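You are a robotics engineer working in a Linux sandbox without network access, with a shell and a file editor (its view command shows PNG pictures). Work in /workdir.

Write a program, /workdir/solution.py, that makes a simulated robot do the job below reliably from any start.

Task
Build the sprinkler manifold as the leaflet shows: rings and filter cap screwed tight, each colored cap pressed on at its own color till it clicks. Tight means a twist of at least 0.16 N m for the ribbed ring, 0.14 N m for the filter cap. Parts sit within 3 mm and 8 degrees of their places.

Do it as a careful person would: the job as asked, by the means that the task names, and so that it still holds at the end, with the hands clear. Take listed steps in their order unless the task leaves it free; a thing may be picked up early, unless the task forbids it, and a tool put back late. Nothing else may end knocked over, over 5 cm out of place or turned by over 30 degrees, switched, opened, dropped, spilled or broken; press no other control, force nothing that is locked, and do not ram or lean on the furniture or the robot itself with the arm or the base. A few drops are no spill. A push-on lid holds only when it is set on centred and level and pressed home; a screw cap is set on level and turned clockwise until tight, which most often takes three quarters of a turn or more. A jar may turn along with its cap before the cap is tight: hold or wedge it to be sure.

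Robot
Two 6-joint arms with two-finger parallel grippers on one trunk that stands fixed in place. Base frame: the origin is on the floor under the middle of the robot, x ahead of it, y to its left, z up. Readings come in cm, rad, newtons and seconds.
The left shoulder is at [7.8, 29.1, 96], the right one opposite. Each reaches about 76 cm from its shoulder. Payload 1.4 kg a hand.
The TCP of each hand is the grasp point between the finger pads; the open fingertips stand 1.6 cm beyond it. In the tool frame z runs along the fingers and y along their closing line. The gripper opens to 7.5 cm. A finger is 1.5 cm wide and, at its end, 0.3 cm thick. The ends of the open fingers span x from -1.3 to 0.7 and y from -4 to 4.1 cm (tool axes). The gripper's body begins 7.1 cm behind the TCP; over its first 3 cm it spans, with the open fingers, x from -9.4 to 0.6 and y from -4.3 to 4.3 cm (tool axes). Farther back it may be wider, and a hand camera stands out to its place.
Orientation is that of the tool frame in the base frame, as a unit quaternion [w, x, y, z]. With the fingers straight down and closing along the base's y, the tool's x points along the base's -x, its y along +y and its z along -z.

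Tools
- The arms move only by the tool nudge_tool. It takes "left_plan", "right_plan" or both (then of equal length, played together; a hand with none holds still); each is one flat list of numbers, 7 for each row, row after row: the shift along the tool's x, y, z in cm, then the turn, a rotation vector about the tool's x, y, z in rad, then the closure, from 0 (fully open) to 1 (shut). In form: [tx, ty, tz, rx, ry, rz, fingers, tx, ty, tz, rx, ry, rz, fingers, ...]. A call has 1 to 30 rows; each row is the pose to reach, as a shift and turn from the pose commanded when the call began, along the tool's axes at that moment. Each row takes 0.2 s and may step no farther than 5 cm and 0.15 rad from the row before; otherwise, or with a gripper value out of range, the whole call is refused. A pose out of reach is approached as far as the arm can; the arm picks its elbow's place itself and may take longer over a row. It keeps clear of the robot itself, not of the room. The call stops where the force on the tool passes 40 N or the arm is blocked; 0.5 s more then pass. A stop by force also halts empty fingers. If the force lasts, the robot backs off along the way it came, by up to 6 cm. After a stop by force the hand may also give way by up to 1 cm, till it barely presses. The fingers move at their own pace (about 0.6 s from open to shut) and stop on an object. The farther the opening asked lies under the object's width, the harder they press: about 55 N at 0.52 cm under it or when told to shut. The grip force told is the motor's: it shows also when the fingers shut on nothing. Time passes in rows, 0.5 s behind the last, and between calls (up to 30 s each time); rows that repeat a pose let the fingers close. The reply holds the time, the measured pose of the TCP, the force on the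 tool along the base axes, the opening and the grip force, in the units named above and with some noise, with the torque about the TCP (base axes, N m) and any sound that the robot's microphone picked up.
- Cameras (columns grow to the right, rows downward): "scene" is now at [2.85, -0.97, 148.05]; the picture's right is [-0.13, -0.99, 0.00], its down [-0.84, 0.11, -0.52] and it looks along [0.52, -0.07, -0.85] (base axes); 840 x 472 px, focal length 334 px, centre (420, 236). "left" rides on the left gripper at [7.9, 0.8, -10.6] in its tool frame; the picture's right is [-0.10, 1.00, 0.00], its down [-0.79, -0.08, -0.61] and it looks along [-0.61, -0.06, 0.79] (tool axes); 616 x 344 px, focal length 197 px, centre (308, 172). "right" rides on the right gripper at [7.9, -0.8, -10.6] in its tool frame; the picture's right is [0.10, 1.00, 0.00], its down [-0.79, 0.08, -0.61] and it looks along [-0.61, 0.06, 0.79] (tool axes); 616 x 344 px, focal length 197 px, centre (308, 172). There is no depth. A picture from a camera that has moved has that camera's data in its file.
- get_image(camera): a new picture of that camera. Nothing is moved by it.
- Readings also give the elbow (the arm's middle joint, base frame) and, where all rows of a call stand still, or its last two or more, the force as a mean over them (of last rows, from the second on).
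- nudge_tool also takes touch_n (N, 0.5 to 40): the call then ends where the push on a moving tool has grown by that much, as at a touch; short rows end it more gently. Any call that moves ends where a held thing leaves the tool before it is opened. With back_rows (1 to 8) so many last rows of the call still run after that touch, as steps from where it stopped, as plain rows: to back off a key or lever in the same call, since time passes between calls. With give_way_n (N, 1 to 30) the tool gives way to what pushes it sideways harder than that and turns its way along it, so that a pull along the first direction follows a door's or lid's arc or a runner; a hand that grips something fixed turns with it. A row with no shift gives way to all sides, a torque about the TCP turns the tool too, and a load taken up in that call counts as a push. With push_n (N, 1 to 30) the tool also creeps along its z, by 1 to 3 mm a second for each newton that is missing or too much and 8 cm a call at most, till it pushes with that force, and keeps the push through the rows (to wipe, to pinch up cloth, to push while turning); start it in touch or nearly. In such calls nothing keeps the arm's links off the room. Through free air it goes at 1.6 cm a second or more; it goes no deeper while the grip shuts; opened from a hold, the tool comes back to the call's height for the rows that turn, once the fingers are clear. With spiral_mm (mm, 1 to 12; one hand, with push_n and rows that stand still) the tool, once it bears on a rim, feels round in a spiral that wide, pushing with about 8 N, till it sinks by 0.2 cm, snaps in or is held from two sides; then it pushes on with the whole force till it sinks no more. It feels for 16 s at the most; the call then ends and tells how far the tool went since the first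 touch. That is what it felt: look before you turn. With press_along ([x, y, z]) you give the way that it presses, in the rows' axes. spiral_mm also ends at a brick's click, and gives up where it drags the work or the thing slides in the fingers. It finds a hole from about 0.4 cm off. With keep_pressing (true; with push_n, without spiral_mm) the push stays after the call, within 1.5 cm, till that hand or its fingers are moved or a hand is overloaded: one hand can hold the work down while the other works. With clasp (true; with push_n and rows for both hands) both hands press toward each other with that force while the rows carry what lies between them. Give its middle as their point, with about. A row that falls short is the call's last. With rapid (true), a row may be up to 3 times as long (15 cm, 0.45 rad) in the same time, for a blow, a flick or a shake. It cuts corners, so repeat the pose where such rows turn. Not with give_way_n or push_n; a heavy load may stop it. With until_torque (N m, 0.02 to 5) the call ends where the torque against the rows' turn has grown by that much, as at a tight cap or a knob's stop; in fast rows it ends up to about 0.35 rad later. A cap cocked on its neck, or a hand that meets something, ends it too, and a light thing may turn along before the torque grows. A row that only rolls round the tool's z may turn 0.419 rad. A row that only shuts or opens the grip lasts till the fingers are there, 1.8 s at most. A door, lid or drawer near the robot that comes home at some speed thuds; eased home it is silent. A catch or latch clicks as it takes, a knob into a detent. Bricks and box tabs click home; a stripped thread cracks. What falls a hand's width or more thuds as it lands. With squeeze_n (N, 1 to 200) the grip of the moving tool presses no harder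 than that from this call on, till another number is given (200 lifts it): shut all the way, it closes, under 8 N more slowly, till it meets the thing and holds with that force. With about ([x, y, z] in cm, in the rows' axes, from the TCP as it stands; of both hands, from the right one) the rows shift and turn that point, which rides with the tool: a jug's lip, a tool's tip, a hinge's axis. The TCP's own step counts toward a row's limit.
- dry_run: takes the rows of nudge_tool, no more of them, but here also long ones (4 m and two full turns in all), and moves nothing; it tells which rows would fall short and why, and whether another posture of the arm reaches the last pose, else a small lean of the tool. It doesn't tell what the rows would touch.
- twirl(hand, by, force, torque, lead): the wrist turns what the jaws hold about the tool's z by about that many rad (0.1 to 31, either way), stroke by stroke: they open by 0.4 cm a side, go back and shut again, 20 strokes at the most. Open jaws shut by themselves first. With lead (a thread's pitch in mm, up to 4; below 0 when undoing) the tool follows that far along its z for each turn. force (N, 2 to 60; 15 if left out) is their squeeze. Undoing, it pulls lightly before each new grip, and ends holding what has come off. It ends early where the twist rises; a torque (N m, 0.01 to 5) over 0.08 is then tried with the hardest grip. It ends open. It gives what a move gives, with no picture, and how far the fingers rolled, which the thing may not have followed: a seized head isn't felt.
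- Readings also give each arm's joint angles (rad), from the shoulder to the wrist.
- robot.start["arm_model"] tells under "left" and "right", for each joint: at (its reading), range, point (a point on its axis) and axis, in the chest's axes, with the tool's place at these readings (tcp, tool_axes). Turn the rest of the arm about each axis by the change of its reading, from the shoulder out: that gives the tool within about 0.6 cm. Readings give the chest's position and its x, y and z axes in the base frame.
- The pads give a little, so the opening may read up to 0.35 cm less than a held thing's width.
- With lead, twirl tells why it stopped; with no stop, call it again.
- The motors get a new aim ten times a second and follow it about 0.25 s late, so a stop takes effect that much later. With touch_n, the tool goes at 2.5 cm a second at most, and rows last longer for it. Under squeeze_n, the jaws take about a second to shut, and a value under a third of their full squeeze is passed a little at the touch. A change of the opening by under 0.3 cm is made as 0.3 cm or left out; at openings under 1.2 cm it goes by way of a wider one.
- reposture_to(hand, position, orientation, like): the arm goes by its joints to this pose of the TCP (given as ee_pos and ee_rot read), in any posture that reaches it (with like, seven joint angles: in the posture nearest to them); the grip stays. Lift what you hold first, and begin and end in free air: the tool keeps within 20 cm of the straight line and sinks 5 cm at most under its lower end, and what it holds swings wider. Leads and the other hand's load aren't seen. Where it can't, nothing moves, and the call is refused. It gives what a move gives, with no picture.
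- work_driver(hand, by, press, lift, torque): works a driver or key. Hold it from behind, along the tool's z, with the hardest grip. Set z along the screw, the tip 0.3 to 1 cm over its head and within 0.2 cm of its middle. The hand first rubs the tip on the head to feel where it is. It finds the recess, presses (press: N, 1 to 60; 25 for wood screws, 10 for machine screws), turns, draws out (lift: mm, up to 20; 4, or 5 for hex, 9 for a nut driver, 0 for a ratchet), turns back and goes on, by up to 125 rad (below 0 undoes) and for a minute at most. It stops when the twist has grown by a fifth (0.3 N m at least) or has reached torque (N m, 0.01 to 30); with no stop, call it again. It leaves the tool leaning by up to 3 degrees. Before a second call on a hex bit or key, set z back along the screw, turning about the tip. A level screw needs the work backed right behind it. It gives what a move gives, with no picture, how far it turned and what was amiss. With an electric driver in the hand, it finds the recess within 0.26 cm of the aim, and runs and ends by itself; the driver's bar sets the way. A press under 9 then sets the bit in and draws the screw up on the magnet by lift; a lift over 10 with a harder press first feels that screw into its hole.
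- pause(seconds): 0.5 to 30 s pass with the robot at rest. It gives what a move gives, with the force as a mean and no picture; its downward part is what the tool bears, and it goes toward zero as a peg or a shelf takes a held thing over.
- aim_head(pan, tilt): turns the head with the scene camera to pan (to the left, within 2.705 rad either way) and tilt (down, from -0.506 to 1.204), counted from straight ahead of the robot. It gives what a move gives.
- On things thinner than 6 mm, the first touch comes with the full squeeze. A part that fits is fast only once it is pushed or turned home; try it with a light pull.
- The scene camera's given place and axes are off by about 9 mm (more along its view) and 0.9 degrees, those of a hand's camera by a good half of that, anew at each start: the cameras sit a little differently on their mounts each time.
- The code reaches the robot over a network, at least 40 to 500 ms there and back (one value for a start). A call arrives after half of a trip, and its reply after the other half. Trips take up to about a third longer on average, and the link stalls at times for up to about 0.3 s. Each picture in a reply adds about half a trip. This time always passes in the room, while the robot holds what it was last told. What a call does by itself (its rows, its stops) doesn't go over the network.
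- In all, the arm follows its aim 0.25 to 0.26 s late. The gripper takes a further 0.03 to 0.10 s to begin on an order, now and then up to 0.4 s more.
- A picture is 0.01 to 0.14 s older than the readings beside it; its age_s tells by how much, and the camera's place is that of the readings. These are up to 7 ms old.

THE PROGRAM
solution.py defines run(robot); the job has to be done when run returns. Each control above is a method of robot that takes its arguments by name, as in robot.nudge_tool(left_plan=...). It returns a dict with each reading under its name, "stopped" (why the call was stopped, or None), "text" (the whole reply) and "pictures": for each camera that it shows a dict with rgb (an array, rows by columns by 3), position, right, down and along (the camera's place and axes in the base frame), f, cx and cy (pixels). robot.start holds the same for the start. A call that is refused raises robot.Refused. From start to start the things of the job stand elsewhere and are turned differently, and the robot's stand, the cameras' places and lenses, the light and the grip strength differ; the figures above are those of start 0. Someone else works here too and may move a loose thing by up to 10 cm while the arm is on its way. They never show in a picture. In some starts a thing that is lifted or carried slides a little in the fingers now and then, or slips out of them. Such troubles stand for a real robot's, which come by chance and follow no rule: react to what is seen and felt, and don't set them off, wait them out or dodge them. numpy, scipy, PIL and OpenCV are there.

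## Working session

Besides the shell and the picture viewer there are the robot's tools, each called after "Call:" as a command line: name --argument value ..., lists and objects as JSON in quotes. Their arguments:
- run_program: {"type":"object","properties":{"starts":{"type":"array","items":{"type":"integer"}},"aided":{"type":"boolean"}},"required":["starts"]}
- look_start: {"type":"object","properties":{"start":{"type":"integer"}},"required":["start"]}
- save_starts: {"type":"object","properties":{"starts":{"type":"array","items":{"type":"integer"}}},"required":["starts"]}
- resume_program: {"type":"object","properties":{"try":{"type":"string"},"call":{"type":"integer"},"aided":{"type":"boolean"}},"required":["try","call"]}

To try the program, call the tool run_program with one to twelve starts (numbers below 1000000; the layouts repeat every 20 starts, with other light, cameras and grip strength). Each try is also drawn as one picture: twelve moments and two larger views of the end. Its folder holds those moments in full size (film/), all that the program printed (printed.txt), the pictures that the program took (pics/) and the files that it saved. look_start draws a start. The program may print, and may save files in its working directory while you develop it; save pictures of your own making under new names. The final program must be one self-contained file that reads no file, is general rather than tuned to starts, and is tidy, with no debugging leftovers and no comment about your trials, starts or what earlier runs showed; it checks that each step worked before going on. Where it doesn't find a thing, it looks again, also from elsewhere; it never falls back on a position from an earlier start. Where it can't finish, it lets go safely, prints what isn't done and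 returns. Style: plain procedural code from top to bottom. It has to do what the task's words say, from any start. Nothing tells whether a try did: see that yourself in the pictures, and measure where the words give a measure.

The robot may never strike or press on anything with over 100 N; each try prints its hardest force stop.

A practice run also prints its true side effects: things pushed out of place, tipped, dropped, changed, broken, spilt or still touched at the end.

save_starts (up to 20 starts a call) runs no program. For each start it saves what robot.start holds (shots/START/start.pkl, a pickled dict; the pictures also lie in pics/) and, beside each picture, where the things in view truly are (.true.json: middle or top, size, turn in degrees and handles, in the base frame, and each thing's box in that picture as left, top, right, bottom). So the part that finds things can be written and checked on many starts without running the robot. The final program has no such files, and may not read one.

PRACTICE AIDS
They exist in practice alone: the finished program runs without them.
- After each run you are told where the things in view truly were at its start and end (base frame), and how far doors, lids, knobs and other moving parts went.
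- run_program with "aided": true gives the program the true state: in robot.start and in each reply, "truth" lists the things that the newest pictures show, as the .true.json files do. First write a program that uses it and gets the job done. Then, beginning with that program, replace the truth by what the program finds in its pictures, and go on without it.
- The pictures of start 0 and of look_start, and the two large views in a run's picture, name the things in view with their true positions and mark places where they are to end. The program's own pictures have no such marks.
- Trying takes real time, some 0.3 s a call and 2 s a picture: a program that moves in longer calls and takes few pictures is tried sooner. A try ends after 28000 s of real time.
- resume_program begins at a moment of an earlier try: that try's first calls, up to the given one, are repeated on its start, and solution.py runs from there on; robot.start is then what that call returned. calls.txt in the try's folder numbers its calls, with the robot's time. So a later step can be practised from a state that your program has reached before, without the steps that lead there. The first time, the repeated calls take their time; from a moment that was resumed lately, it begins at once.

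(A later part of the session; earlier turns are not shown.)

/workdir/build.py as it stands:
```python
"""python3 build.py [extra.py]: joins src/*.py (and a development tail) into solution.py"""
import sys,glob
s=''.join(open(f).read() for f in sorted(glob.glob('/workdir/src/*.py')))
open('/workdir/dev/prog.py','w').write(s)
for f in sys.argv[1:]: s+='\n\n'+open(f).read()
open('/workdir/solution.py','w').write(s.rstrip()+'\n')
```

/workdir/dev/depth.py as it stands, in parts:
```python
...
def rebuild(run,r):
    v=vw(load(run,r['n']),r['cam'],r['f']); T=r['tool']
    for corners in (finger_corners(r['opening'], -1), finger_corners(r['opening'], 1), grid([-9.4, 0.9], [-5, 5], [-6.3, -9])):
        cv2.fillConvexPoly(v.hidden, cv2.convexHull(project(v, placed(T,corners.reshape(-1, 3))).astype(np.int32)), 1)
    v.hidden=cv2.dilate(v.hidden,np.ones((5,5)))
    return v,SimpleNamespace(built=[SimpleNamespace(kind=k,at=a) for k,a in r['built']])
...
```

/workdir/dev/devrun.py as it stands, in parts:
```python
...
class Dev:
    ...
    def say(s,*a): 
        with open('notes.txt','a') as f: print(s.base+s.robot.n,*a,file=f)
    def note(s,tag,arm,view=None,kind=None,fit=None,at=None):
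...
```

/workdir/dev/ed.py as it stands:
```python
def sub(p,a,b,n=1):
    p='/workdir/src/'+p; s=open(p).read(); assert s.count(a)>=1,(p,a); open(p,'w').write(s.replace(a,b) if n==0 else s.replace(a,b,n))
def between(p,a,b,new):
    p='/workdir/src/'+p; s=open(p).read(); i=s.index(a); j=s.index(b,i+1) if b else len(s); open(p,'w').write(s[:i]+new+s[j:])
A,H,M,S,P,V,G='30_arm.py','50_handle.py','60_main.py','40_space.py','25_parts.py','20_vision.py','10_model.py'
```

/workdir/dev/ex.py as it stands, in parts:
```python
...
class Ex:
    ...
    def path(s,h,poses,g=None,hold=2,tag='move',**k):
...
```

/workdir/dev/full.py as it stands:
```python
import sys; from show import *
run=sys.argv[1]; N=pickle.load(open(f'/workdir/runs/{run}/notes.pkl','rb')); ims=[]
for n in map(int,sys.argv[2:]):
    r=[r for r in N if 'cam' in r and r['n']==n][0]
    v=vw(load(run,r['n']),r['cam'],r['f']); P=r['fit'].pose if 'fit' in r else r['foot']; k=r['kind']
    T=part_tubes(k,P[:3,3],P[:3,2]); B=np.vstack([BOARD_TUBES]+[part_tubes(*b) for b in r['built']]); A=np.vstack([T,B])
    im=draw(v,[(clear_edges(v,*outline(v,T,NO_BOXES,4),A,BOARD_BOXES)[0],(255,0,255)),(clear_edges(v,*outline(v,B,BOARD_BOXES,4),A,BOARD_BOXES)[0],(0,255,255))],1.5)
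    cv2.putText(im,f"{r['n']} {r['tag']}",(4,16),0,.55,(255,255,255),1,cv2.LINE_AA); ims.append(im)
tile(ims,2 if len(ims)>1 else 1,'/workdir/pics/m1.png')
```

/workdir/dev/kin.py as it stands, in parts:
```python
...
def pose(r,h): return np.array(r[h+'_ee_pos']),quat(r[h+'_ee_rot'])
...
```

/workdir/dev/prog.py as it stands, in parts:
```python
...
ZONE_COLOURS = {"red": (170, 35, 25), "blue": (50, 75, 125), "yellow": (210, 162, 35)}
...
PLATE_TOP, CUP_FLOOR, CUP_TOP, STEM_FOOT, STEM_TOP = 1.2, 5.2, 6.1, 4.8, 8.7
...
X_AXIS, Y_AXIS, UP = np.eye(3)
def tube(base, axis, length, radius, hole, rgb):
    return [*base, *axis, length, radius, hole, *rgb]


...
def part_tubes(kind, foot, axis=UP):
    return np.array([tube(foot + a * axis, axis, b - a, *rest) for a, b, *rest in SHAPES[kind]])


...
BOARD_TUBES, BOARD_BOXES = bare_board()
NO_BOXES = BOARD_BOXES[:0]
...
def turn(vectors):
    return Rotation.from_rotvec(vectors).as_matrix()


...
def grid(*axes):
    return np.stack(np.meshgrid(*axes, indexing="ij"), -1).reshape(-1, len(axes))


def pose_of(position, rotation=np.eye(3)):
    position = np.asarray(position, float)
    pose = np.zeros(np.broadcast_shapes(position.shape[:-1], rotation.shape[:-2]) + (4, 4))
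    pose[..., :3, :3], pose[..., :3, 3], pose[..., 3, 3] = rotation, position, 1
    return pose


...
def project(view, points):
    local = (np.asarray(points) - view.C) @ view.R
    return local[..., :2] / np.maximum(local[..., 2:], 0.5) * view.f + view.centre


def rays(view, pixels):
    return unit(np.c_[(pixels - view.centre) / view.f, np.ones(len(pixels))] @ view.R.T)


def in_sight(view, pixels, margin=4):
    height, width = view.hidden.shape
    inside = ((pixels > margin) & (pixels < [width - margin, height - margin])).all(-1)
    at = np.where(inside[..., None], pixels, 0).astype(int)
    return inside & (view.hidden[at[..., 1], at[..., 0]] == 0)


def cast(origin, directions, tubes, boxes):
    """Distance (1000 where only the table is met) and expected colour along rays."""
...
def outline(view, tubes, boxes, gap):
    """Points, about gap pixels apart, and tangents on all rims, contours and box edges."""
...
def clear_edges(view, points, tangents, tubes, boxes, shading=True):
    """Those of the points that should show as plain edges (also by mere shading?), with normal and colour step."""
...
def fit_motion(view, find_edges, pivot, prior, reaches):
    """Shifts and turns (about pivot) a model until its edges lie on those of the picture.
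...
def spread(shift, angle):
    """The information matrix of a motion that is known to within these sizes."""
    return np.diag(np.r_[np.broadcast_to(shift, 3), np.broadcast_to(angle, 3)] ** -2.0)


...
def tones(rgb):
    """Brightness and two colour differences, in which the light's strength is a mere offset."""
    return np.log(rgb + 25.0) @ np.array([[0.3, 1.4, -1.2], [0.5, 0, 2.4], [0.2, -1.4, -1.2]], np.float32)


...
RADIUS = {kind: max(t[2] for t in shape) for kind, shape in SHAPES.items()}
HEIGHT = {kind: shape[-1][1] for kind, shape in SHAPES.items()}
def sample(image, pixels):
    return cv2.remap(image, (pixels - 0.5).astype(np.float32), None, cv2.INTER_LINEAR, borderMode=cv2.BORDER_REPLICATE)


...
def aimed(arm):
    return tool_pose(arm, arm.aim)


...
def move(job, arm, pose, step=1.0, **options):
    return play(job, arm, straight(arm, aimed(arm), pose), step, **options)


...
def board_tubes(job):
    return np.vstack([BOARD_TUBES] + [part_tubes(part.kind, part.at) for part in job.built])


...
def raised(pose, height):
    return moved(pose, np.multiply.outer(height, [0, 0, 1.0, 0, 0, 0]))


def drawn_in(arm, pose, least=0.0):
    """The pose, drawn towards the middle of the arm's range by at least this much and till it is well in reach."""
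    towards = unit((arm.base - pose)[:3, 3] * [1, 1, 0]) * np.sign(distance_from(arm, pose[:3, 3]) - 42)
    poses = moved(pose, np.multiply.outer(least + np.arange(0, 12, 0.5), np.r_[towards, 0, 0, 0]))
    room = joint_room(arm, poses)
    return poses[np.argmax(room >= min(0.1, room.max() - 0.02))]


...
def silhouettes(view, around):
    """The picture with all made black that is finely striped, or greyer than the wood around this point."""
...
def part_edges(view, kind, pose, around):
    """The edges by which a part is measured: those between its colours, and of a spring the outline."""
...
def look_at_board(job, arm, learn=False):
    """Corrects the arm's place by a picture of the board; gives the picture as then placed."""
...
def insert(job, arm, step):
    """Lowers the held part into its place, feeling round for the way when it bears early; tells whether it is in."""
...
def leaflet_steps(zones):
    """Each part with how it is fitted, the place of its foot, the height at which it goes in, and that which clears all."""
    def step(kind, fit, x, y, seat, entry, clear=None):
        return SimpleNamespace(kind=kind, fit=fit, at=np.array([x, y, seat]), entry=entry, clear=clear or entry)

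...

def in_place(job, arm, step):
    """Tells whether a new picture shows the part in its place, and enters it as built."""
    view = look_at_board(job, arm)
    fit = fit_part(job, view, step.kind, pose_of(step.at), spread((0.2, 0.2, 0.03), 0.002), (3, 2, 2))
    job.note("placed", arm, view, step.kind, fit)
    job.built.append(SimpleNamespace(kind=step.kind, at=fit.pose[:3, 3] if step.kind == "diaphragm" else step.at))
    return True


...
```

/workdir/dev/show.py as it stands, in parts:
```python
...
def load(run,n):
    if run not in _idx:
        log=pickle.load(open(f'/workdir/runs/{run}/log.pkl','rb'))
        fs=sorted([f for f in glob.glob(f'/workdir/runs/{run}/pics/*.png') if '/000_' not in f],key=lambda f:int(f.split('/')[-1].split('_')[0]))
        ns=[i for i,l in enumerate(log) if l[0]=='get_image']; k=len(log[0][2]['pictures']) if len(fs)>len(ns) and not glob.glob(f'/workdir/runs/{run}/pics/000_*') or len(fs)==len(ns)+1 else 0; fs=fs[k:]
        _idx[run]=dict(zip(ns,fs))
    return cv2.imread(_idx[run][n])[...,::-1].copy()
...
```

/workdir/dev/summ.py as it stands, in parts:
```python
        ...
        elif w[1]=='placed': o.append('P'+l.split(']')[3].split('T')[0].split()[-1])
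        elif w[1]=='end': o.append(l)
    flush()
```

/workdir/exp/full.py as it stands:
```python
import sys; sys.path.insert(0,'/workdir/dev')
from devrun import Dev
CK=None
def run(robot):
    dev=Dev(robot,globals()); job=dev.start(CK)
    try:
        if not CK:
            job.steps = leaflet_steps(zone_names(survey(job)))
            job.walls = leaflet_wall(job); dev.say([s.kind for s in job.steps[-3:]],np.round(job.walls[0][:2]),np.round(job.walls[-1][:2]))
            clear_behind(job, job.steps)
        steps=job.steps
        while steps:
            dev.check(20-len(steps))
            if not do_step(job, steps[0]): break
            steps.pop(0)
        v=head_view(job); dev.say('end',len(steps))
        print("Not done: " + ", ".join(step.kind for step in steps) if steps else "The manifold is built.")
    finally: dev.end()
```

View /workdir/pics/m1.png

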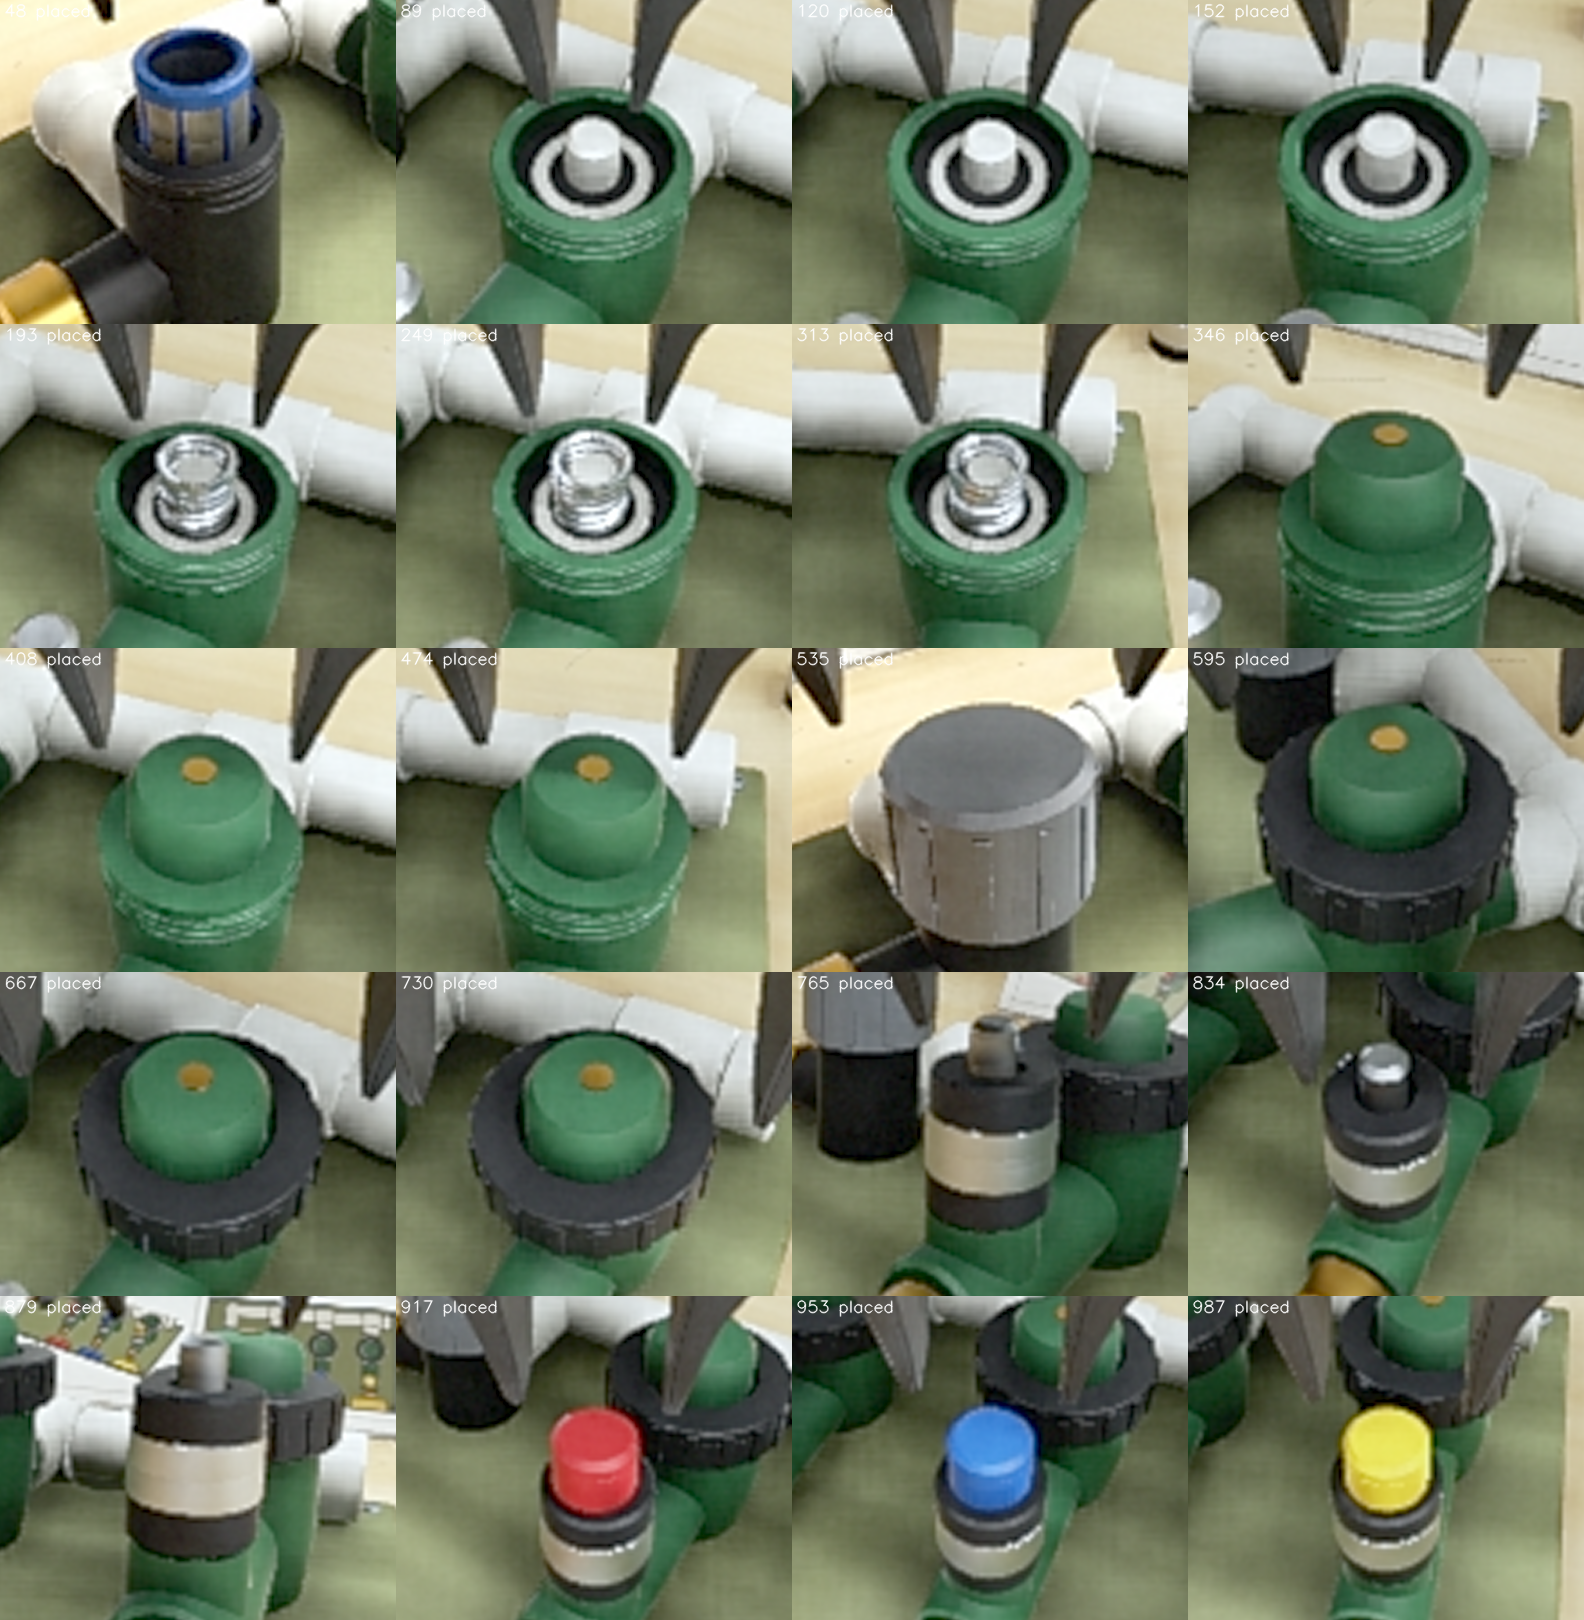

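```bash
cd /workdir/dev && cat > /tmp/e.py <<'E'
import sys; sys.path.insert(0,'/workdir/dev')
from ed import *
between(H,"def part_edges","def settle",'''def part_edges(view, kind, pose, around, outlined):
    """The edges by which a part is measured: those between its colours, or its mere outline."""
    foot, axis = pose[:3, 3], pose[:3, 2]
    own = np.array([tube(foot, axis, HEIGHT[kind], RADIUS[kind], 0, (1, 1, 1))]) if outlined else part_tubes(kind, foot, axis)
    points, normals, steps = clear_edges(view, *outline(view, own, NO_BOXES, 1.5), np.vstack([own, around]), BOARD_BOXES, False)
    keep = np.linalg.norm(steps, axis=1) > (280 if outlined else 0)
    return points[keep], normals[keep], steps[keep]


def fit_part(job, view, kind, pose, prior, reaches):
    """Fits a part, expected with its foot and axis at pose, to the picture; a spring over the table by its outline."""
    around, pivot = board_tubes(job), pose[:3, 3] + pose[:3, 2] * HEIGHT[kind] / 2
    outlined = kind == "spring" and pivot[2] < CUP_FLOOR
    view = silhouettes(view, pose[:3, 3]) if outlined else view

    def shifted(motion):
        return pose_of(pivot + motion[:3], turn(motion[3:])) @ pose_of(-pivot) @ pose

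    fit = fit_motion(view, lambda motion: part_edges(view, kind, shifted(motion), around, outlined), pivot, prior, reaches)
    fit.pose = shifted(fit.motion)
    return fit


''')
E
python3 /tmp/e.py; cd ..; python3 build.py exp/full.py; cd dev; cat > inpl.py <<'E'
import sys; from depth import *
R=collections.defaultdict(lambda:[[],[]])
steps=leaflet_steps(list(ZONE_COLOURS))
for run in sys.argv[1:]:
    for r in pickle.load(open(f'/workdir/runs/{run}/notes.pkl','rb')):
        if r['tag']!='placed': continue
        v,job=rebuild(run,r); k=r['kind']; P=r['fit'].pose; go=lambda k,at:fit_part(job,v,k,pose_of(at),spread((.2,.2,.03),.002),(3,2,2))
        f=go(k,P[:3,3]); R[k][0].append(f.share); job.built.append(SimpleNamespace(kind=k,at=P[:3,3]))
        nx=[s for s in steps[len(job.built):] if np.linalg.norm(s.at[:2]-P[:2,3])<1]
        if nx: R[nx[0].kind][1].append(go(nx[0].kind,np.r_[P[:2,3],nx[0].at[2]]).share)
for k,(a,b) in R.items(): print(k,'present',len(a),np.sort(a)[:5],'absent',len(b),np.sort(b)[::-1][:5])
E
python3 inpl.py $(cd ../runs; ls -d 026* 025*)
```

```text
screen present 7 [0.74 0.77 0.78 0.79 0.86] absent 0 []
filter cap present 2 [0.72 0.74] absent 7 [0.13 0.1  0.09 0.05 0.03]
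diaphragm present 17 [0.71 0.76 0.81 0.84 0.85] absent 0 []
spring present 11 [0.53 0.65 0.75 0.78 0.79] absent 17 [0.64 0.46 0.45 0.44 0.44]
bonnet present 8 [0.78 0.81 0.81 0.85 0.86] absent 11 [0.66 0.55 0.42 0.36 0.36]
ring present 6 [0.71 0.72 0.72 0.72 0.73] absent 8 [0.25 0.14 0.14 0.13 0.12]
coil present 6 [0.86 0.88 0.89 0.92 0.95] absent 0 []
red cap present 2 [0.98 1.  ] absent 2 [0.08 0.  ]
blue cap present 2 [0.92 1.  ] absent 2 [0. 0.]
yellow cap present 2 [1. 1.] absent 2 [0.12 0.  ]
```

```bash
cd /workdir/dev && cat > /tmp/e.py <<'E'
import sys; sys.path.insert(0,'/workdir/dev')
from ed import *
sub(M,"def in_place(job, arm, step):",'''def likeness(job, view, kind, foot):
    """Where a part at this place would change the picture, the share that looks more like it than like the place without it."""
    pixels = project(view, foot + HEIGHT[kind] / 2 * UP) + grid(*[np.arange(-45, 46, 1.5)] * 2)
    pixels, tubes = pixels[in_sight(view, pixels)], board_tubes(job)
    bare, full = (tones(cast(view.C, rays(view, pixels), t, BOARD_BOXES)[1]) for t in (tubes, np.vstack([tubes, part_tubes(kind, foot)])))
    seen, change = tones(sample(view.rgb, pixels[None])[0]), np.linalg.norm(full - bare, axis=1)
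    seen -= np.median((seen - bare)[change == 0], axis=0)
    return (np.linalg.norm(seen - full, axis=1) < np.linalg.norm(seen - bare, axis=1))[change > 0.7].mean()


def in_place(job, arm, step):''')
E
python3 /tmp/e.py; cd ..; python3 build.py exp/full.py; cd dev; sed -i 's/go=lambda k,at:fit_part(job,v,k,pose_of(at),spread((.2,.2,.03),.002),(3,2,2))/go=lambda k,at:SimpleNamespace(share=likeness(job,v,k,at))/' inpl.py; python3 inpl.py $(cd ../runs; ls -d 026* 025*)
```

```text
screen present 7 [0.76 0.79 0.79 0.8  0.86] absent 0 []
filter cap present 2 [0.99 0.99] absent 7 [0.18 0.15 0.14 0.12 0.1 ]
diaphragm present 17 [0.89 0.89 0.89 0.9  0.9 ] absent 0 []
spring present 11 [0.75 0.83 0.84 0.85 0.85] absent 17 [0.37 0.35 0.32 0.32 0.26]
bonnet present 8 [0.96 0.97 0.97 0.97 0.97] absent 11 [0.11 0.09 0.09 0.09 0.08]
ring present 6 [0.92 0.92 0.93 0.94 0.95] absent 8 [0.07 0.07 0.06 0.05 0.05]
coil present 6 [0.87 0.88 0.89 0.89 0.92] absent 0 []
red cap present 2 [1. 1.] absent 2 [0. 0.]
blue cap present 2 [1. 1.] absent 2 [0.01 0.  ]
yellow cap present 2 [1. 1.] absent 2 [0. 0.]
```

```bash
cd /workdir/dev && cat > /tmp/e.py <<'E'
import sys; sys.path.insert(0,'/workdir/dev')
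from ed import *
between(M,"def in_place","def do_step",'''def in_place(job, arm, step):
    """Tells whether a new picture shows the part in its place, and if so enters it as built."""
    for _ in range(2):
        view = look_at_board(job, arm)
        fit = fit_part(job, view, step.kind, pose_of(step.at), spread((0.2, 0.2, 0.03), 0.002), (3, 2, 2))
        job.note("placed", arm, view, step.kind, fit)
        job.say("likeness", round(likeness(job, view, step.kind, step.at), 2))
        if likeness(job, view, step.kind, step.at) > 0.55:
            job.built.append(SimpleNamespace(kind=step.kind, at=fit.pose[:3, 3] if step.kind == "diaphragm" else step.at))
            return True
        move(job, arm, drawn_in(arm, raised(aimed(arm), 3)))
    return False


''')
E
python3 /tmp/e.py; cd ..; python3 build.py exp/full.py; cd dev; python3 - <<'E'
s=open('summ.py').read()
s=s.replace("        elif w[1]=='end'","        elif w[1]=='likeness' and float(w[2])<.7: o.append('LIKE'+w[2])\n        elif w[1]=='end'")
open('summ.py','w').write(s)
E
python3 -c "import prog"
```

```text
(no output)
```

Call:
run_program --starts '[1,2,4,5,7,8,11,13]' --aided true

```text
start 1: the program ran to its end; ended at 1937 s after 1013 calls; force stops 0; side effects: none; picture: runs/027_start1/film.png
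truly, at the start (base frame, cm): valve diaphragm middle [63.1, 9.0, 74.8], turned 147.0 degrees; valve spring middle [37.8, 7.9, 74.8], turned -148.0 degrees; valve bonnet middle [45.5, 23.2, 75.3], turned -24.0 degrees; solenoid coil middle [34.9, -43.4, 75.5], turned -77.0 degrees; valve diaphragm middle [39.5, -21.8, 74.8], turned -54.0 degrees; valve spring middle [57.3, 6.5, 74.8], turned 19.0 degrees; valve bonnet middle [36.1, -9.3, 75.3], turned -140.0 degrees; solenoid coil middle [61.1, -58.7, 75.5], turned -134.0 degrees; valve diaphragm middle [53.8, 29.3, 74.8], turned -167.0 degrees; valve spring middle [66.5, -9.4, 74.8], turned -119.0 degrees; valve bonnet middle [48.7, 11.7, 75.3], turned -26.0 degrees; solenoid coil middle [44.5, -50.6, 75.5], turned -133.0 degrees; filter screen middle [52.9, 4.2, 76.8], turned -10.0 degrees; ribbed ring middle [46.4, -42.2, 74.7], turned 47.0 degrees; red zone cap middle [37.5, -37.8, 74.7], turned 7.0 degrees; ribbed ring middle [54.4, -51.2, 74.7], turned 109.0 degrees
truly, at the end (base frame, cm): valve bonnet middle [54.0, -32.4, 80.9], turned -115.0 degrees; solenoid coil middle [48.1, -15.1, 80.3], turned -29.0 degrees; valve bonnet middle [54.0, -15.1, 80.9], turned -157.0 degrees; solenoid coil middle [48.1, -32.4, 80.3], turned -109.0 degrees; valve bonnet middle [54.0, -23.7, 80.9], turned -68.0 degrees; solenoid coil middle [48.0, -23.7, 80.3], turned -95.0 degrees; ribbed ring middle [54.0, -15.0, 80.1], turned 54.0 degrees; red zone cap middle [48.0, -15.0, 82.6], turned 42.0 degrees; ribbed ring middle [54.0, -23.7, 80.2], turned 105.0 degrees; blue zone cap middle [48.0, -23.7, 82.6], turned 83.0 degrees; ribbed ring middle [54.0, -32.4, 80.2], turned 157.0 degrees; yellow zone cap middle [48.0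, -32.4, 82.6], turned -48.0 degrees; filter cap middle [54.0, -6.0, 80.8], turned -123.0 degrees
The manifold is built.
wall 1625 cpu 54 t 1936.6

start 2: the program ran to its end; ended at 1171 s after 678 calls; force stops 1, the hardest at 40 N; side effects: none; picture: runs/027_start2/film.png
truly, at the start (base frame, cm): valve diaphragm middle [40.6, -3.2, 74.8], turned -132.0 degrees; valve spring middle [49.5, 14.4, 74.8], turned 177.0 degrees; valve bonnet middle [47.3, 41.6, 75.3], turned -176.0 degrees; solenoid coil middle [49.9, -45.6, 75.5], turned 178.0 degrees; valve diaphragm middle [69.1, 22.4, 74.8], turned -139.0 degrees; valve spring middle [48.3, 20.7, 74.8], turned -114.0 degrees; valve bonnet middle [56.6, 35.8, 75.3], turned -112.0 degrees; solenoid coil middle [58.2, -45.0, 75.5], turned -78.0 degrees; valve diaphragm middle [57.3, 15.6, 74.8], turned -119.0 degrees; valve spring middle [73.3, -24.6, 74.8], turned 145.0 degrees; valve bonnet middle [44.9, 30.2, 75.3], turned 15.0 degrees; solenoid coil middle [75.2, -47.1, 75.5], turned -22.0 degrees; filter screen middle [69.0, 15.1, 76.8], turned 3.0 degrees; ribbed ring middle [43.1, -37.9, 74.7], turned -109.0 degrees; red zone cap middle [43.9, -26.5, 74.7], turned -12.0 degrees; ribbed ring middle [57.3, -36.9, 74.7], turned -91.0 degrees
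truly, at the end (base frame, cm): valve bonnet middle [59.0, -5.1, 80.9], turned 132.0 degrees; solenoid coil middle [49.9, -45.6, 75.5], turned 178.0 degrees; valve diaphragm middle [59.0, -22.5, 80.0], turned 151.0 degrees; valve bonnet middle [58.9, -13.7, 80.9], turned 176.0 degrees; solenoid coil middle [58.2, -45.0, 75.5], turned -78.0 degrees; valve spring middle [58.9, -22.5, 80.4], turned 132.0 degrees; valve bonnet middle [45.0, 30.1, 75.3], turned 17.0 degrees; solenoid coil middle [75.2, -47.1, 75.5], turned -22.0 degrees; filter screen middle [59.1, 3.9, 79.0], turned -9.0 degrees; ribbed ring middle [43.1, -37.9, 74.7], turned -109.0 degrees; red zone cap middle [43.9, -26.5, 74.7], turned -12.0 degrees; ribbed ring middle [57.3, -36.9, 74.7], turned -91.0 degrees; blue zone cap middle [37.9, -21.4, 74.7], turned -3.0 degrees; ribbed ring middle [65.6, -36.0, 74.7], turned 3.0 degrees; yellow zone cap middle [39.9, -13.2, 74.7], turned -77.0 degrees; filter cap middle [58.5, 23.8, 75.5], turned -132.0 degrees
Not done: bonnet, filter cap, ring, ring, ring, coil, coil, coil, red cap, blue cap, yellow cap
wall 975 cpu 41 t 1170.5

start 4: the program ran to its end; ended at 540 s after 328 calls; force stops 0; side effects: none; picture: runs/027_start4/film.png
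truly, at the start (base frame, cm): valve diaphragm middle [39.3, 8.5, 74.8], turned 76.0 degrees; valve spring middle [47.7, -4.9, 74.8], turned 128.0 degrees; valve bonnet middle [40.4, -1.5, 75.3], turned -106.0 degrees; solenoid coil middle [38.9, -44.1, 75.5], turned 8.0 degrees; valve diaphragm middle [47.1, 6.2, 74.8], turned 47.0 degrees; valve spring middle [67.8, -7.3, 74.8], turned 94.0 degrees; valve bonnet middle [36.9, -19.6, 75.3], turned -83.0 degrees; solenoid coil middle [60.2, -71.4, 75.5], turned -30.0 degrees; valve diaphragm middle [54.4, 8.8, 74.8], turned -175.0 degrees; valve spring middle [44.9, -49.7, 74.8], turned -174.0 degrees; valve bonnet middle [60.0, 16.5, 75.3], turned -37.0 degrees; solenoid coil middle [67.1, -50.3, 75.5], turned -118.0 degrees; filter screen middle [36.6, -8.4, 76.8], turned -101.0 degrees; ribbed ring middle [40.4, -55.4, 74.7], turned 80.0 degrees; red zone cap middle [36.2, -27.7, 74.7], turned -23.0 degrees; ribbed ring middle [50.2, -60.8, 74.7], turned -144.0 degrees
truly, at the end (base frame, cm): valve diaphragm middle [54.1, -25.1, 80.0], turned 32.0 degrees; valve spring middle [54.1, -25.1, 80.4], turned 99.0 degrees; valve bonnet middle [40.4, -1.5, 75.3], turned -106.0 degrees; solenoid coil middle [38.9, -44.1, 75.5], turned 8.0 degrees; valve diaphragm middle [53.9, -33.7, 80.0], turned 4.0 degrees; valve spring middle [67.8, -7.3, 74.8], turned 94.0 degrees; valve bonnet middle [36.9, -19.6, 75.3], turned -83.0 degrees; solenoid coil middle [60.2, -71.4, 75.5], turned -30.0 degrees; valve diaphragm middle [54.0, -42.4, 80.0], turned 131.0 degrees; valve bonnet middle [60.0, 16.5, 75.3], turned -37.0 degrees; solenoid coil middle [67.1, -50.3, 75.5], turned -118.0 degrees; filter screen middle [54.0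, -16.0, 79.0], turned -119.0 degrees; ribbed ring middle [40.4, -55.4, 74.7], turned 80.0 degrees; red zone cap middle [36.2, -27.7, 74.7], turned -23.0 degrees; ribbed ring middle [50.7, -60.8, 74.7], turned -151.0 degrees; blue zone cap middle [34.0, -50.5, 74.7], turned 28.0 degrees
Not done: spring, bonnet, bonnet, bonnet, filter cap, ring, ring, ring, coil, coil, coil, red cap, blue cap, yellow cap
wall 491 cpu 28 t 540.1

start 5: the program ran to its end; ended at 1656 s after 1013 calls; force stops 0; side effects: none; picture: runs/027_start5/film.png
truly, at the start (base frame, cm): valve diaphragm middle [38.3, -3.8, 74.8], turned 83.0 degrees; valve spring middle [36.6, 13.1, 74.8], turned 179.0 degrees; valve bonnet middle [76.6, 15.4, 75.3], turned -75.0 degrees; solenoid coil middle [42.5, -52.1, 75.5], turned 175.0 degrees; valve diaphragm middle [60.5, 20.5, 74.8], turned -15.0 degrees; valve spring middle [38.6, 5.4, 74.8], turned -142.0 degrees; valve bonnet middle [52.1, 19.3, 75.3], turned 20.0 degrees; solenoid coil middle [38.0, -15.7, 75.5], turned -63.0 degrees; valve diaphragm middle [67.7, 12.5, 74.8], turned 106.0 degrees; valve spring middle [37.8, -10.1, 74.8], turned -17.0 degrees; valve bonnet middle [66.7, 5.0, 75.3], turned -174.0 degrees; solenoid coil middle [73.6, -40.9, 75.5], turned 48.0 degrees; filter screen middle [40.5, 22.7, 76.8], turned 35.0 degrees; ribbed ring middle [41.1, -43.7, 74.7], turned -89.0 degrees; red zone cap middle [49.7, -37.6, 74.7], turned 33.0 degrees; ribbed ring middle [51.3, -50.1, 74.7], turned 81.0 degrees
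truly, at the end (base frame, cm): valve bonnet middle [53.9, -27.4, 80.9], turned -161.0 degrees; solenoid coil middle [48.1, -10.0, 80.3], turned -131.0 degrees; valve bonnet middle [53.9, -10.0, 80.9], turned -30.0 degrees; solenoid coil middle [48.0, -18.7, 80.3], turned -70.0 degrees; valve bonnet middle [54.0, -18.7, 80.9], turned 152.0 degrees; solenoid coil middle [48.0, -27.5, 80.3], turned 51.0 degrees; ribbed ring middle [54.0, -18.7, 80.2], turned -56.0 degrees; red zone cap middle [48.0, -10.0, 82.6], turned 66.0 degrees; ribbed ring middle [54.0, -10.0, 80.1], turned 66.0 degrees; blue zone cap middle [48.0, -18.7, 82.6], turned -155.0 degrees; ribbed ring middle [54.0, -27.4, 80.2], turned 112.0 degrees; yellow zone cap middle [48.0, -27.4, 82.6], turned -149.0 degrees; filter cap middle [54.0, -1.0, 80.8], turned 141.0 degrees
The manifold is built.
wall 1417 cpu 56 t 1656.2

start 7: the program crashed; ended at 100 s after 60 calls; force stops 0; side effects: none; picture: runs/027_start7/film.png
truly, at the start (base frame, cm): valve diaphragm middle [34.6, -25.5, 74.8], turned 84.0 degrees; valve spring middle [65.6, -18.7, 74.8], turned 25.0 degrees; valve bonnet middle [58.3, 21.2, 75.3], turned 111.0 degrees; solenoid coil middle [42.9, -50.6, 75.5], turned 71.0 degrees; valve diaphragm middle [56.7, 12.5, 74.8], turned 100.0 degrees; valve spring middle [41.7, 2.4, 74.8], turned -98.0 degrees; valve bonnet middle [63.2, 5.5, 75.3], turned 152.0 degrees; solenoid coil middle [57.6, -63.0, 75.5], turned -128.0 degrees; valve diaphragm middle [35.4, -1.2, 74.8], turned 98.0 degrees; valve spring middle [48.2, -55.0, 74.8], turned 174.0 degrees; valve bonnet middle [42.4, 10.4, 75.3], turned -64.0 degrees; solenoid coil middle [53.8, -54.5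, 75.5], turned -172.0 degrees; filter screen middle [35.6, -12.2, 76.8], turned 89.0 degrees; ribbed ring middle [42.0, -42.4, 74.7], turned -82.0 degrees; red zone cap middle [37.6, -36.1, 74.7], turned -27.0 degrees; ribbed ring middle [55.7, -45.0, 74.7], turned -179.0 degrees
truly, at the end (base frame, cm): valve diaphragm middle [34.6, -25.5, 74.8], turned 84.0 degrees; valve spring middle [65.6, -18.7, 74.8], turned 25.0 degrees; valve bonnet middle [58.3, 21.2, 75.3], turned 111.0 degrees; solenoid coil middle [42.9, -50.6, 75.5], turned 71.0 degrees; valve diaphragm middle [56.7, 12.5, 74.8], turned 100.0 degrees; valve spring middle [41.7, 2.4, 74.8], turned -98.0 degrees; valve bonnet middle [63.2, 5.5, 75.3], turned 152.0 degrees; solenoid coil middle [57.6, -63.0, 75.5], turned -128.0 degrees; valve diaphragm middle [35.4, -1.2, 74.8], turned 98.0 degrees; valve spring middle [48.2, -55.0, 74.8], turned 174.0 degrees; valve bonnet middle [42.4, 10.4, 75.3], turned -64.0 degrees; solenoid coil middle [53.8, -54.5, 75.5], turned -172.0 degrees; filter screen middle [51.2, -7.0, 78.0], turned 56.0 degrees; ribbed ring middle [42.0, -42.4, 74.7], turned -82.0 degrees; red zone cap middle [37.6, -36.1, 74.7], turned -27.0 degrees; ribbed ring middle [55.7, -45.0, 74.7], turned -179.0 degrees
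wall 91 cpu 10 t 99.4
Traceback (most recent call last):
  File "solution.py", line 1514, in run
    if not do_step(job, steps[0]): break
           ~~~~~~~^^^^^^^^^^^^^^^
  File "solution.py", line 1480, in do_step
    arm = fetch(job, step)
  File "solution.py", line 1425, in fetch
    parts = candidates(job, step.kind) or search(job, step.kind)
                                          ~~~~~~^^^^^^^^^^^^^^^^
  File "solution.py", line 1347, in search
    travel(job, arm, drawn_in(arm, facing(arm, spot + [-4, 0, 16], 0.0)))
    ~~~~~~^^^^^^^^^^^^^^^^^^^^^^^^^^^^^^^^^^^^^^^^^^^^^^^^^^^^^^^^^^^^^^^
  File "solution.py", line 819, in travel
    reply = play(job, arm, np.vstack(path))
  File "solution.py", line 635, in play
    reply = send(job, arm, chunk, **options)
  File "solution.py", line 599, in send
    reply = job.robot.nudge_tool(**{arm.name + "_plan": plan.ravel().tolist()}, **options)
  File "/workdir/dev/harness.py", line 13, in g
    rep=f(**k); s.log.append((name,k,s.slim(rep))); s.t=rep.get('t',s.t); s.truth=rep.get('truth',s.truth); return rep
Refused: row 1 steps farther than a row can; nothing moved

start 8: the program ran to its end; ended at 1222 s after 737 calls; force stops 0; side effects: none; picture: runs/027_start8/film.png
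truly, at the start (base frame, cm): valve diaphragm middle [30.3, 10.3, 74.8], turned 147.0 degrees; valve spring middle [32.5, 0.6, 74.8], turned -28.0 degrees; valve bonnet middle [51.0, 4.7, 75.3], turned 119.0 degrees; solenoid coil middle [29.4, -53.5, 75.5], turned 142.0 degrees; valve diaphragm middle [65.8, 8.4, 74.8], turned 154.0 degrees; valve spring middle [60.6, -21.6, 74.8], turned 73.0 degrees; valve bonnet middle [63.6, -4.9, 75.3], turned 6.0 degrees; solenoid coil middle [32.6, -59.6, 75.5], turned 168.0 degrees; valve diaphragm middle [45.1, 24.0, 74.8], turned 60.0 degrees; valve spring middle [33.7, -7.6, 74.8], turned 96.0 degrees; valve bonnet middle [31.3, 27.0, 75.3], turned -35.0 degrees; solenoid coil middle [66.0, -47.8, 75.5], turned 26.0 degrees; filter screen middle [56.2, 26.6, 76.8], turned 85.0 degrees; ribbed ring middle [38.2, -45.5, 74.7], turned -108.0 degrees; red zone cap middle [34.3, -34.1, 74.7], turned -175.0 degrees; ribbed ring middle [52.2, -44.7, 74.7], turned 85.0 degrees
truly, at the end (base frame, cm): valve bonnet middle [49.0, -15.1, 80.9], turned 99.0 degrees; solenoid coil middle [29.4, -53.5, 75.5], turned 142.0 degrees; valve bonnet middle [48.9, -32.4, 80.9], turned -11.0 degrees; solenoid coil middle [32.6, -59.6, 75.5], turned 168.0 degrees; valve bonnet middle [49.0, -23.7, 80.9], turned 39.0 degrees; solenoid coil middle [66.0, -47.8, 75.5], turned 26.0 degrees; ribbed ring middle [51.0, -28.8, 78.1], turned -176.0 degrees; red zone cap middle [34.3, -34.1, 74.7], turned -175.0 degrees; ribbed ring middle [49.0, -23.7, 80.2], turned 109.0 degrees; blue zone cap middle [30.2, -40.2, 74.7], turned -137.0 degrees; ribbed ring middle [49.0, -15.0, 80.1], turned -46.0 degrees; yellow zone cap middle [29.0, -29.6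, 74.7], turned 20.0 degrees; filter cap middle [49.0, -6.0, 80.8], turned 71.0 degrees
Not done: ring, coil, coil, coil, red cap, blue cap, yellow cap
wall 1058 cpu 42 t 1222.1

start 11: the program ran to its end; ended at 1766 s after 1044 calls; force stops 0; side effects: none; picture: runs/027_start11/film.png
truly, at the start (base frame, cm): valve diaphragm middle [59.3, 22.1, 74.8], turned -143.0 degrees; valve spring middle [29.3, -25.6, 74.8], turned -83.0 degrees; valve bonnet middle [31.6, -17.6, 75.3], turned 71.0 degrees; solenoid coil middle [56.3, -55.0, 75.5], turned -37.0 degrees; valve diaphragm middle [28.5, 15.4, 74.8], turned -104.0 degrees; valve spring middle [32.0, -11.4, 74.8], turned 167.0 degrees; valve bonnet middle [68.5, 15.1, 75.3], turned -99.0 degrees; valve diaphragm middle [51.1, 14.7, 74.8], turned -7.0 degrees; valve spring middle [37.9, 0.9, 74.8], turned 134.0 degrees; valve bonnet middle [60.1, 9.5, 75.3], turned -124.0 degrees; solenoid coil middle [63.1, -65.5, 75.5], turned -10.0 degrees; filter screen middle [44.2, 5.2, 76.8], turned 1.0 degrees; ribbed ring middle [37.4, -52.6, 74.7], turned -28.0 degrees; red zone cap middle [31.0, -45.1, 74.7], turned -168.0 degrees; ribbed ring middle [48.5, -52.0, 74.7], turned -85.0 degrees; blue zone cap middle [27.6, -38.5, 74.7], turned 105.0 degrees
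truly, at the end (base frame, cm): valve bonnet middle [49.0, -20.1, 80.9], turned 61.0 degrees; solenoid coil middle [43.1, -28.7, 80.3], turned -16.0 degrees; valve bonnet middle [49.0, -37.5, 80.9], turned 177.0 degrees; solenoid coil middle [43.1, -20.0, 80.3], turned -157.0 degrees; valve bonnet middle [49.0, -28.7, 80.9], turned 167.0 degrees; solenoid coil middle [43.0, -37.5, 80.3], turned -6.0 degrees; filter screen middle [49.1, -11.0, 79.0], turned -17.0 degrees; ribbed ring middle [49.0, -20.0, 80.1], turned -7.0 degrees; red zone cap middle [43.0, -20.0, 82.6], turned -120.0 degrees; ribbed ring middle [49.0, -28.7, 80.2], turned -51.0 degrees; blue zone cap middle [43.0, -28.7, 82.6], turned 140.0 degrees; ribbed ring middle [49.0, -37.4, 80.2], turned 1.0 degrees; yellow zone cap middle [43.0, -37.4, 82.6], turned -84.0 degrees; filter cap middle [49.0, -11.0, 80.8], turned -176.0 degrees
The manifold is built.
wall 1480 cpu 56 t 1765.9

start 13: the program ran to its end; ended at 1607 s after 933 calls; force stops 0; side effects: none; picture: runs/027_start13/film.png
truly, at the start (base frame, cm): valve diaphragm middle [45.4, 29.7, 74.8], turned 129.0 degrees; valve spring middle [31.6, -6.2, 74.8], turned 27.0 degrees; valve bonnet middle [66.0, 33.9, 75.3], turned 155.0 degrees; solenoid coil middle [62.8, -50.9, 75.5], turned 158.0 degrees; valve diaphragm middle [59.8, 14.8, 74.8], turned -50.0 degrees; valve spring middle [33.8, -10.8, 74.8], turned -34.0 degrees; valve bonnet middle [38.1, 2.8, 75.3], turned 92.0 degrees; solenoid coil middle [55.2, -48.7, 75.5], turned 11.0 degrees; valve diaphragm middle [67.2, 4.9, 74.8], turned -82.0 degrees; valve spring middle [33.0, -18.5, 74.8], turned 50.0 degrees; valve bonnet middle [42.4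, 37.4, 75.3], turned -85.0 degrees; solenoid coil middle [64.6, -16.4, 75.5], turned 106.0 degrees; filter screen middle [55.6, 22.6, 76.8], turned -82.0 degrees; ribbed ring middle [44.0, -50.5, 74.7], turned 97.0 degrees; red zone cap middle [35.1, -38.7, 74.7], turned -175.0 degrees; ribbed ring middle [46.1, -41.7, 74.7], turned -95.0 degrees
truly, at the end (base frame, cm): valve bonnet middle [54.1, -27.3, 80.9], turned 60.0 degrees; solenoid coil middle [48.0, -18.7, 80.3], turned -166.0 degrees; valve bonnet middle [54.0, -9.9, 80.9], turned 69.0 degrees; solenoid coil middle [48.0, -10.0, 80.3], turned 60.0 degrees; valve bonnet middle [54.0, -18.8, 80.9], turned 179.0 degrees; solenoid coil middle [48.0, -27.4, 80.3], turned 74.0 degrees; ribbed ring middle [54.0, -18.7, 80.1], turned 107.0 degrees; red zone cap middle [48.0, -10.0, 82.6], turned -129.0 degrees; ribbed ring middle [54.0, -10.0, 80.1], turned -82.0 degrees; blue zone cap middle [48.0, -18.7, 82.6], turned -122.0 degrees; ribbed ring middle [54.0, -27.4, 80.1], turned -115.0 degrees; yellow zone cap middle [48.0, -27.4, 82.6], turned -36.0 degrees; filter cap middle [54.0, -1.0, 80.8], turned -136.0 degrees
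The manifold is built.
wall 1373 cpu 48 t 1606.7
```

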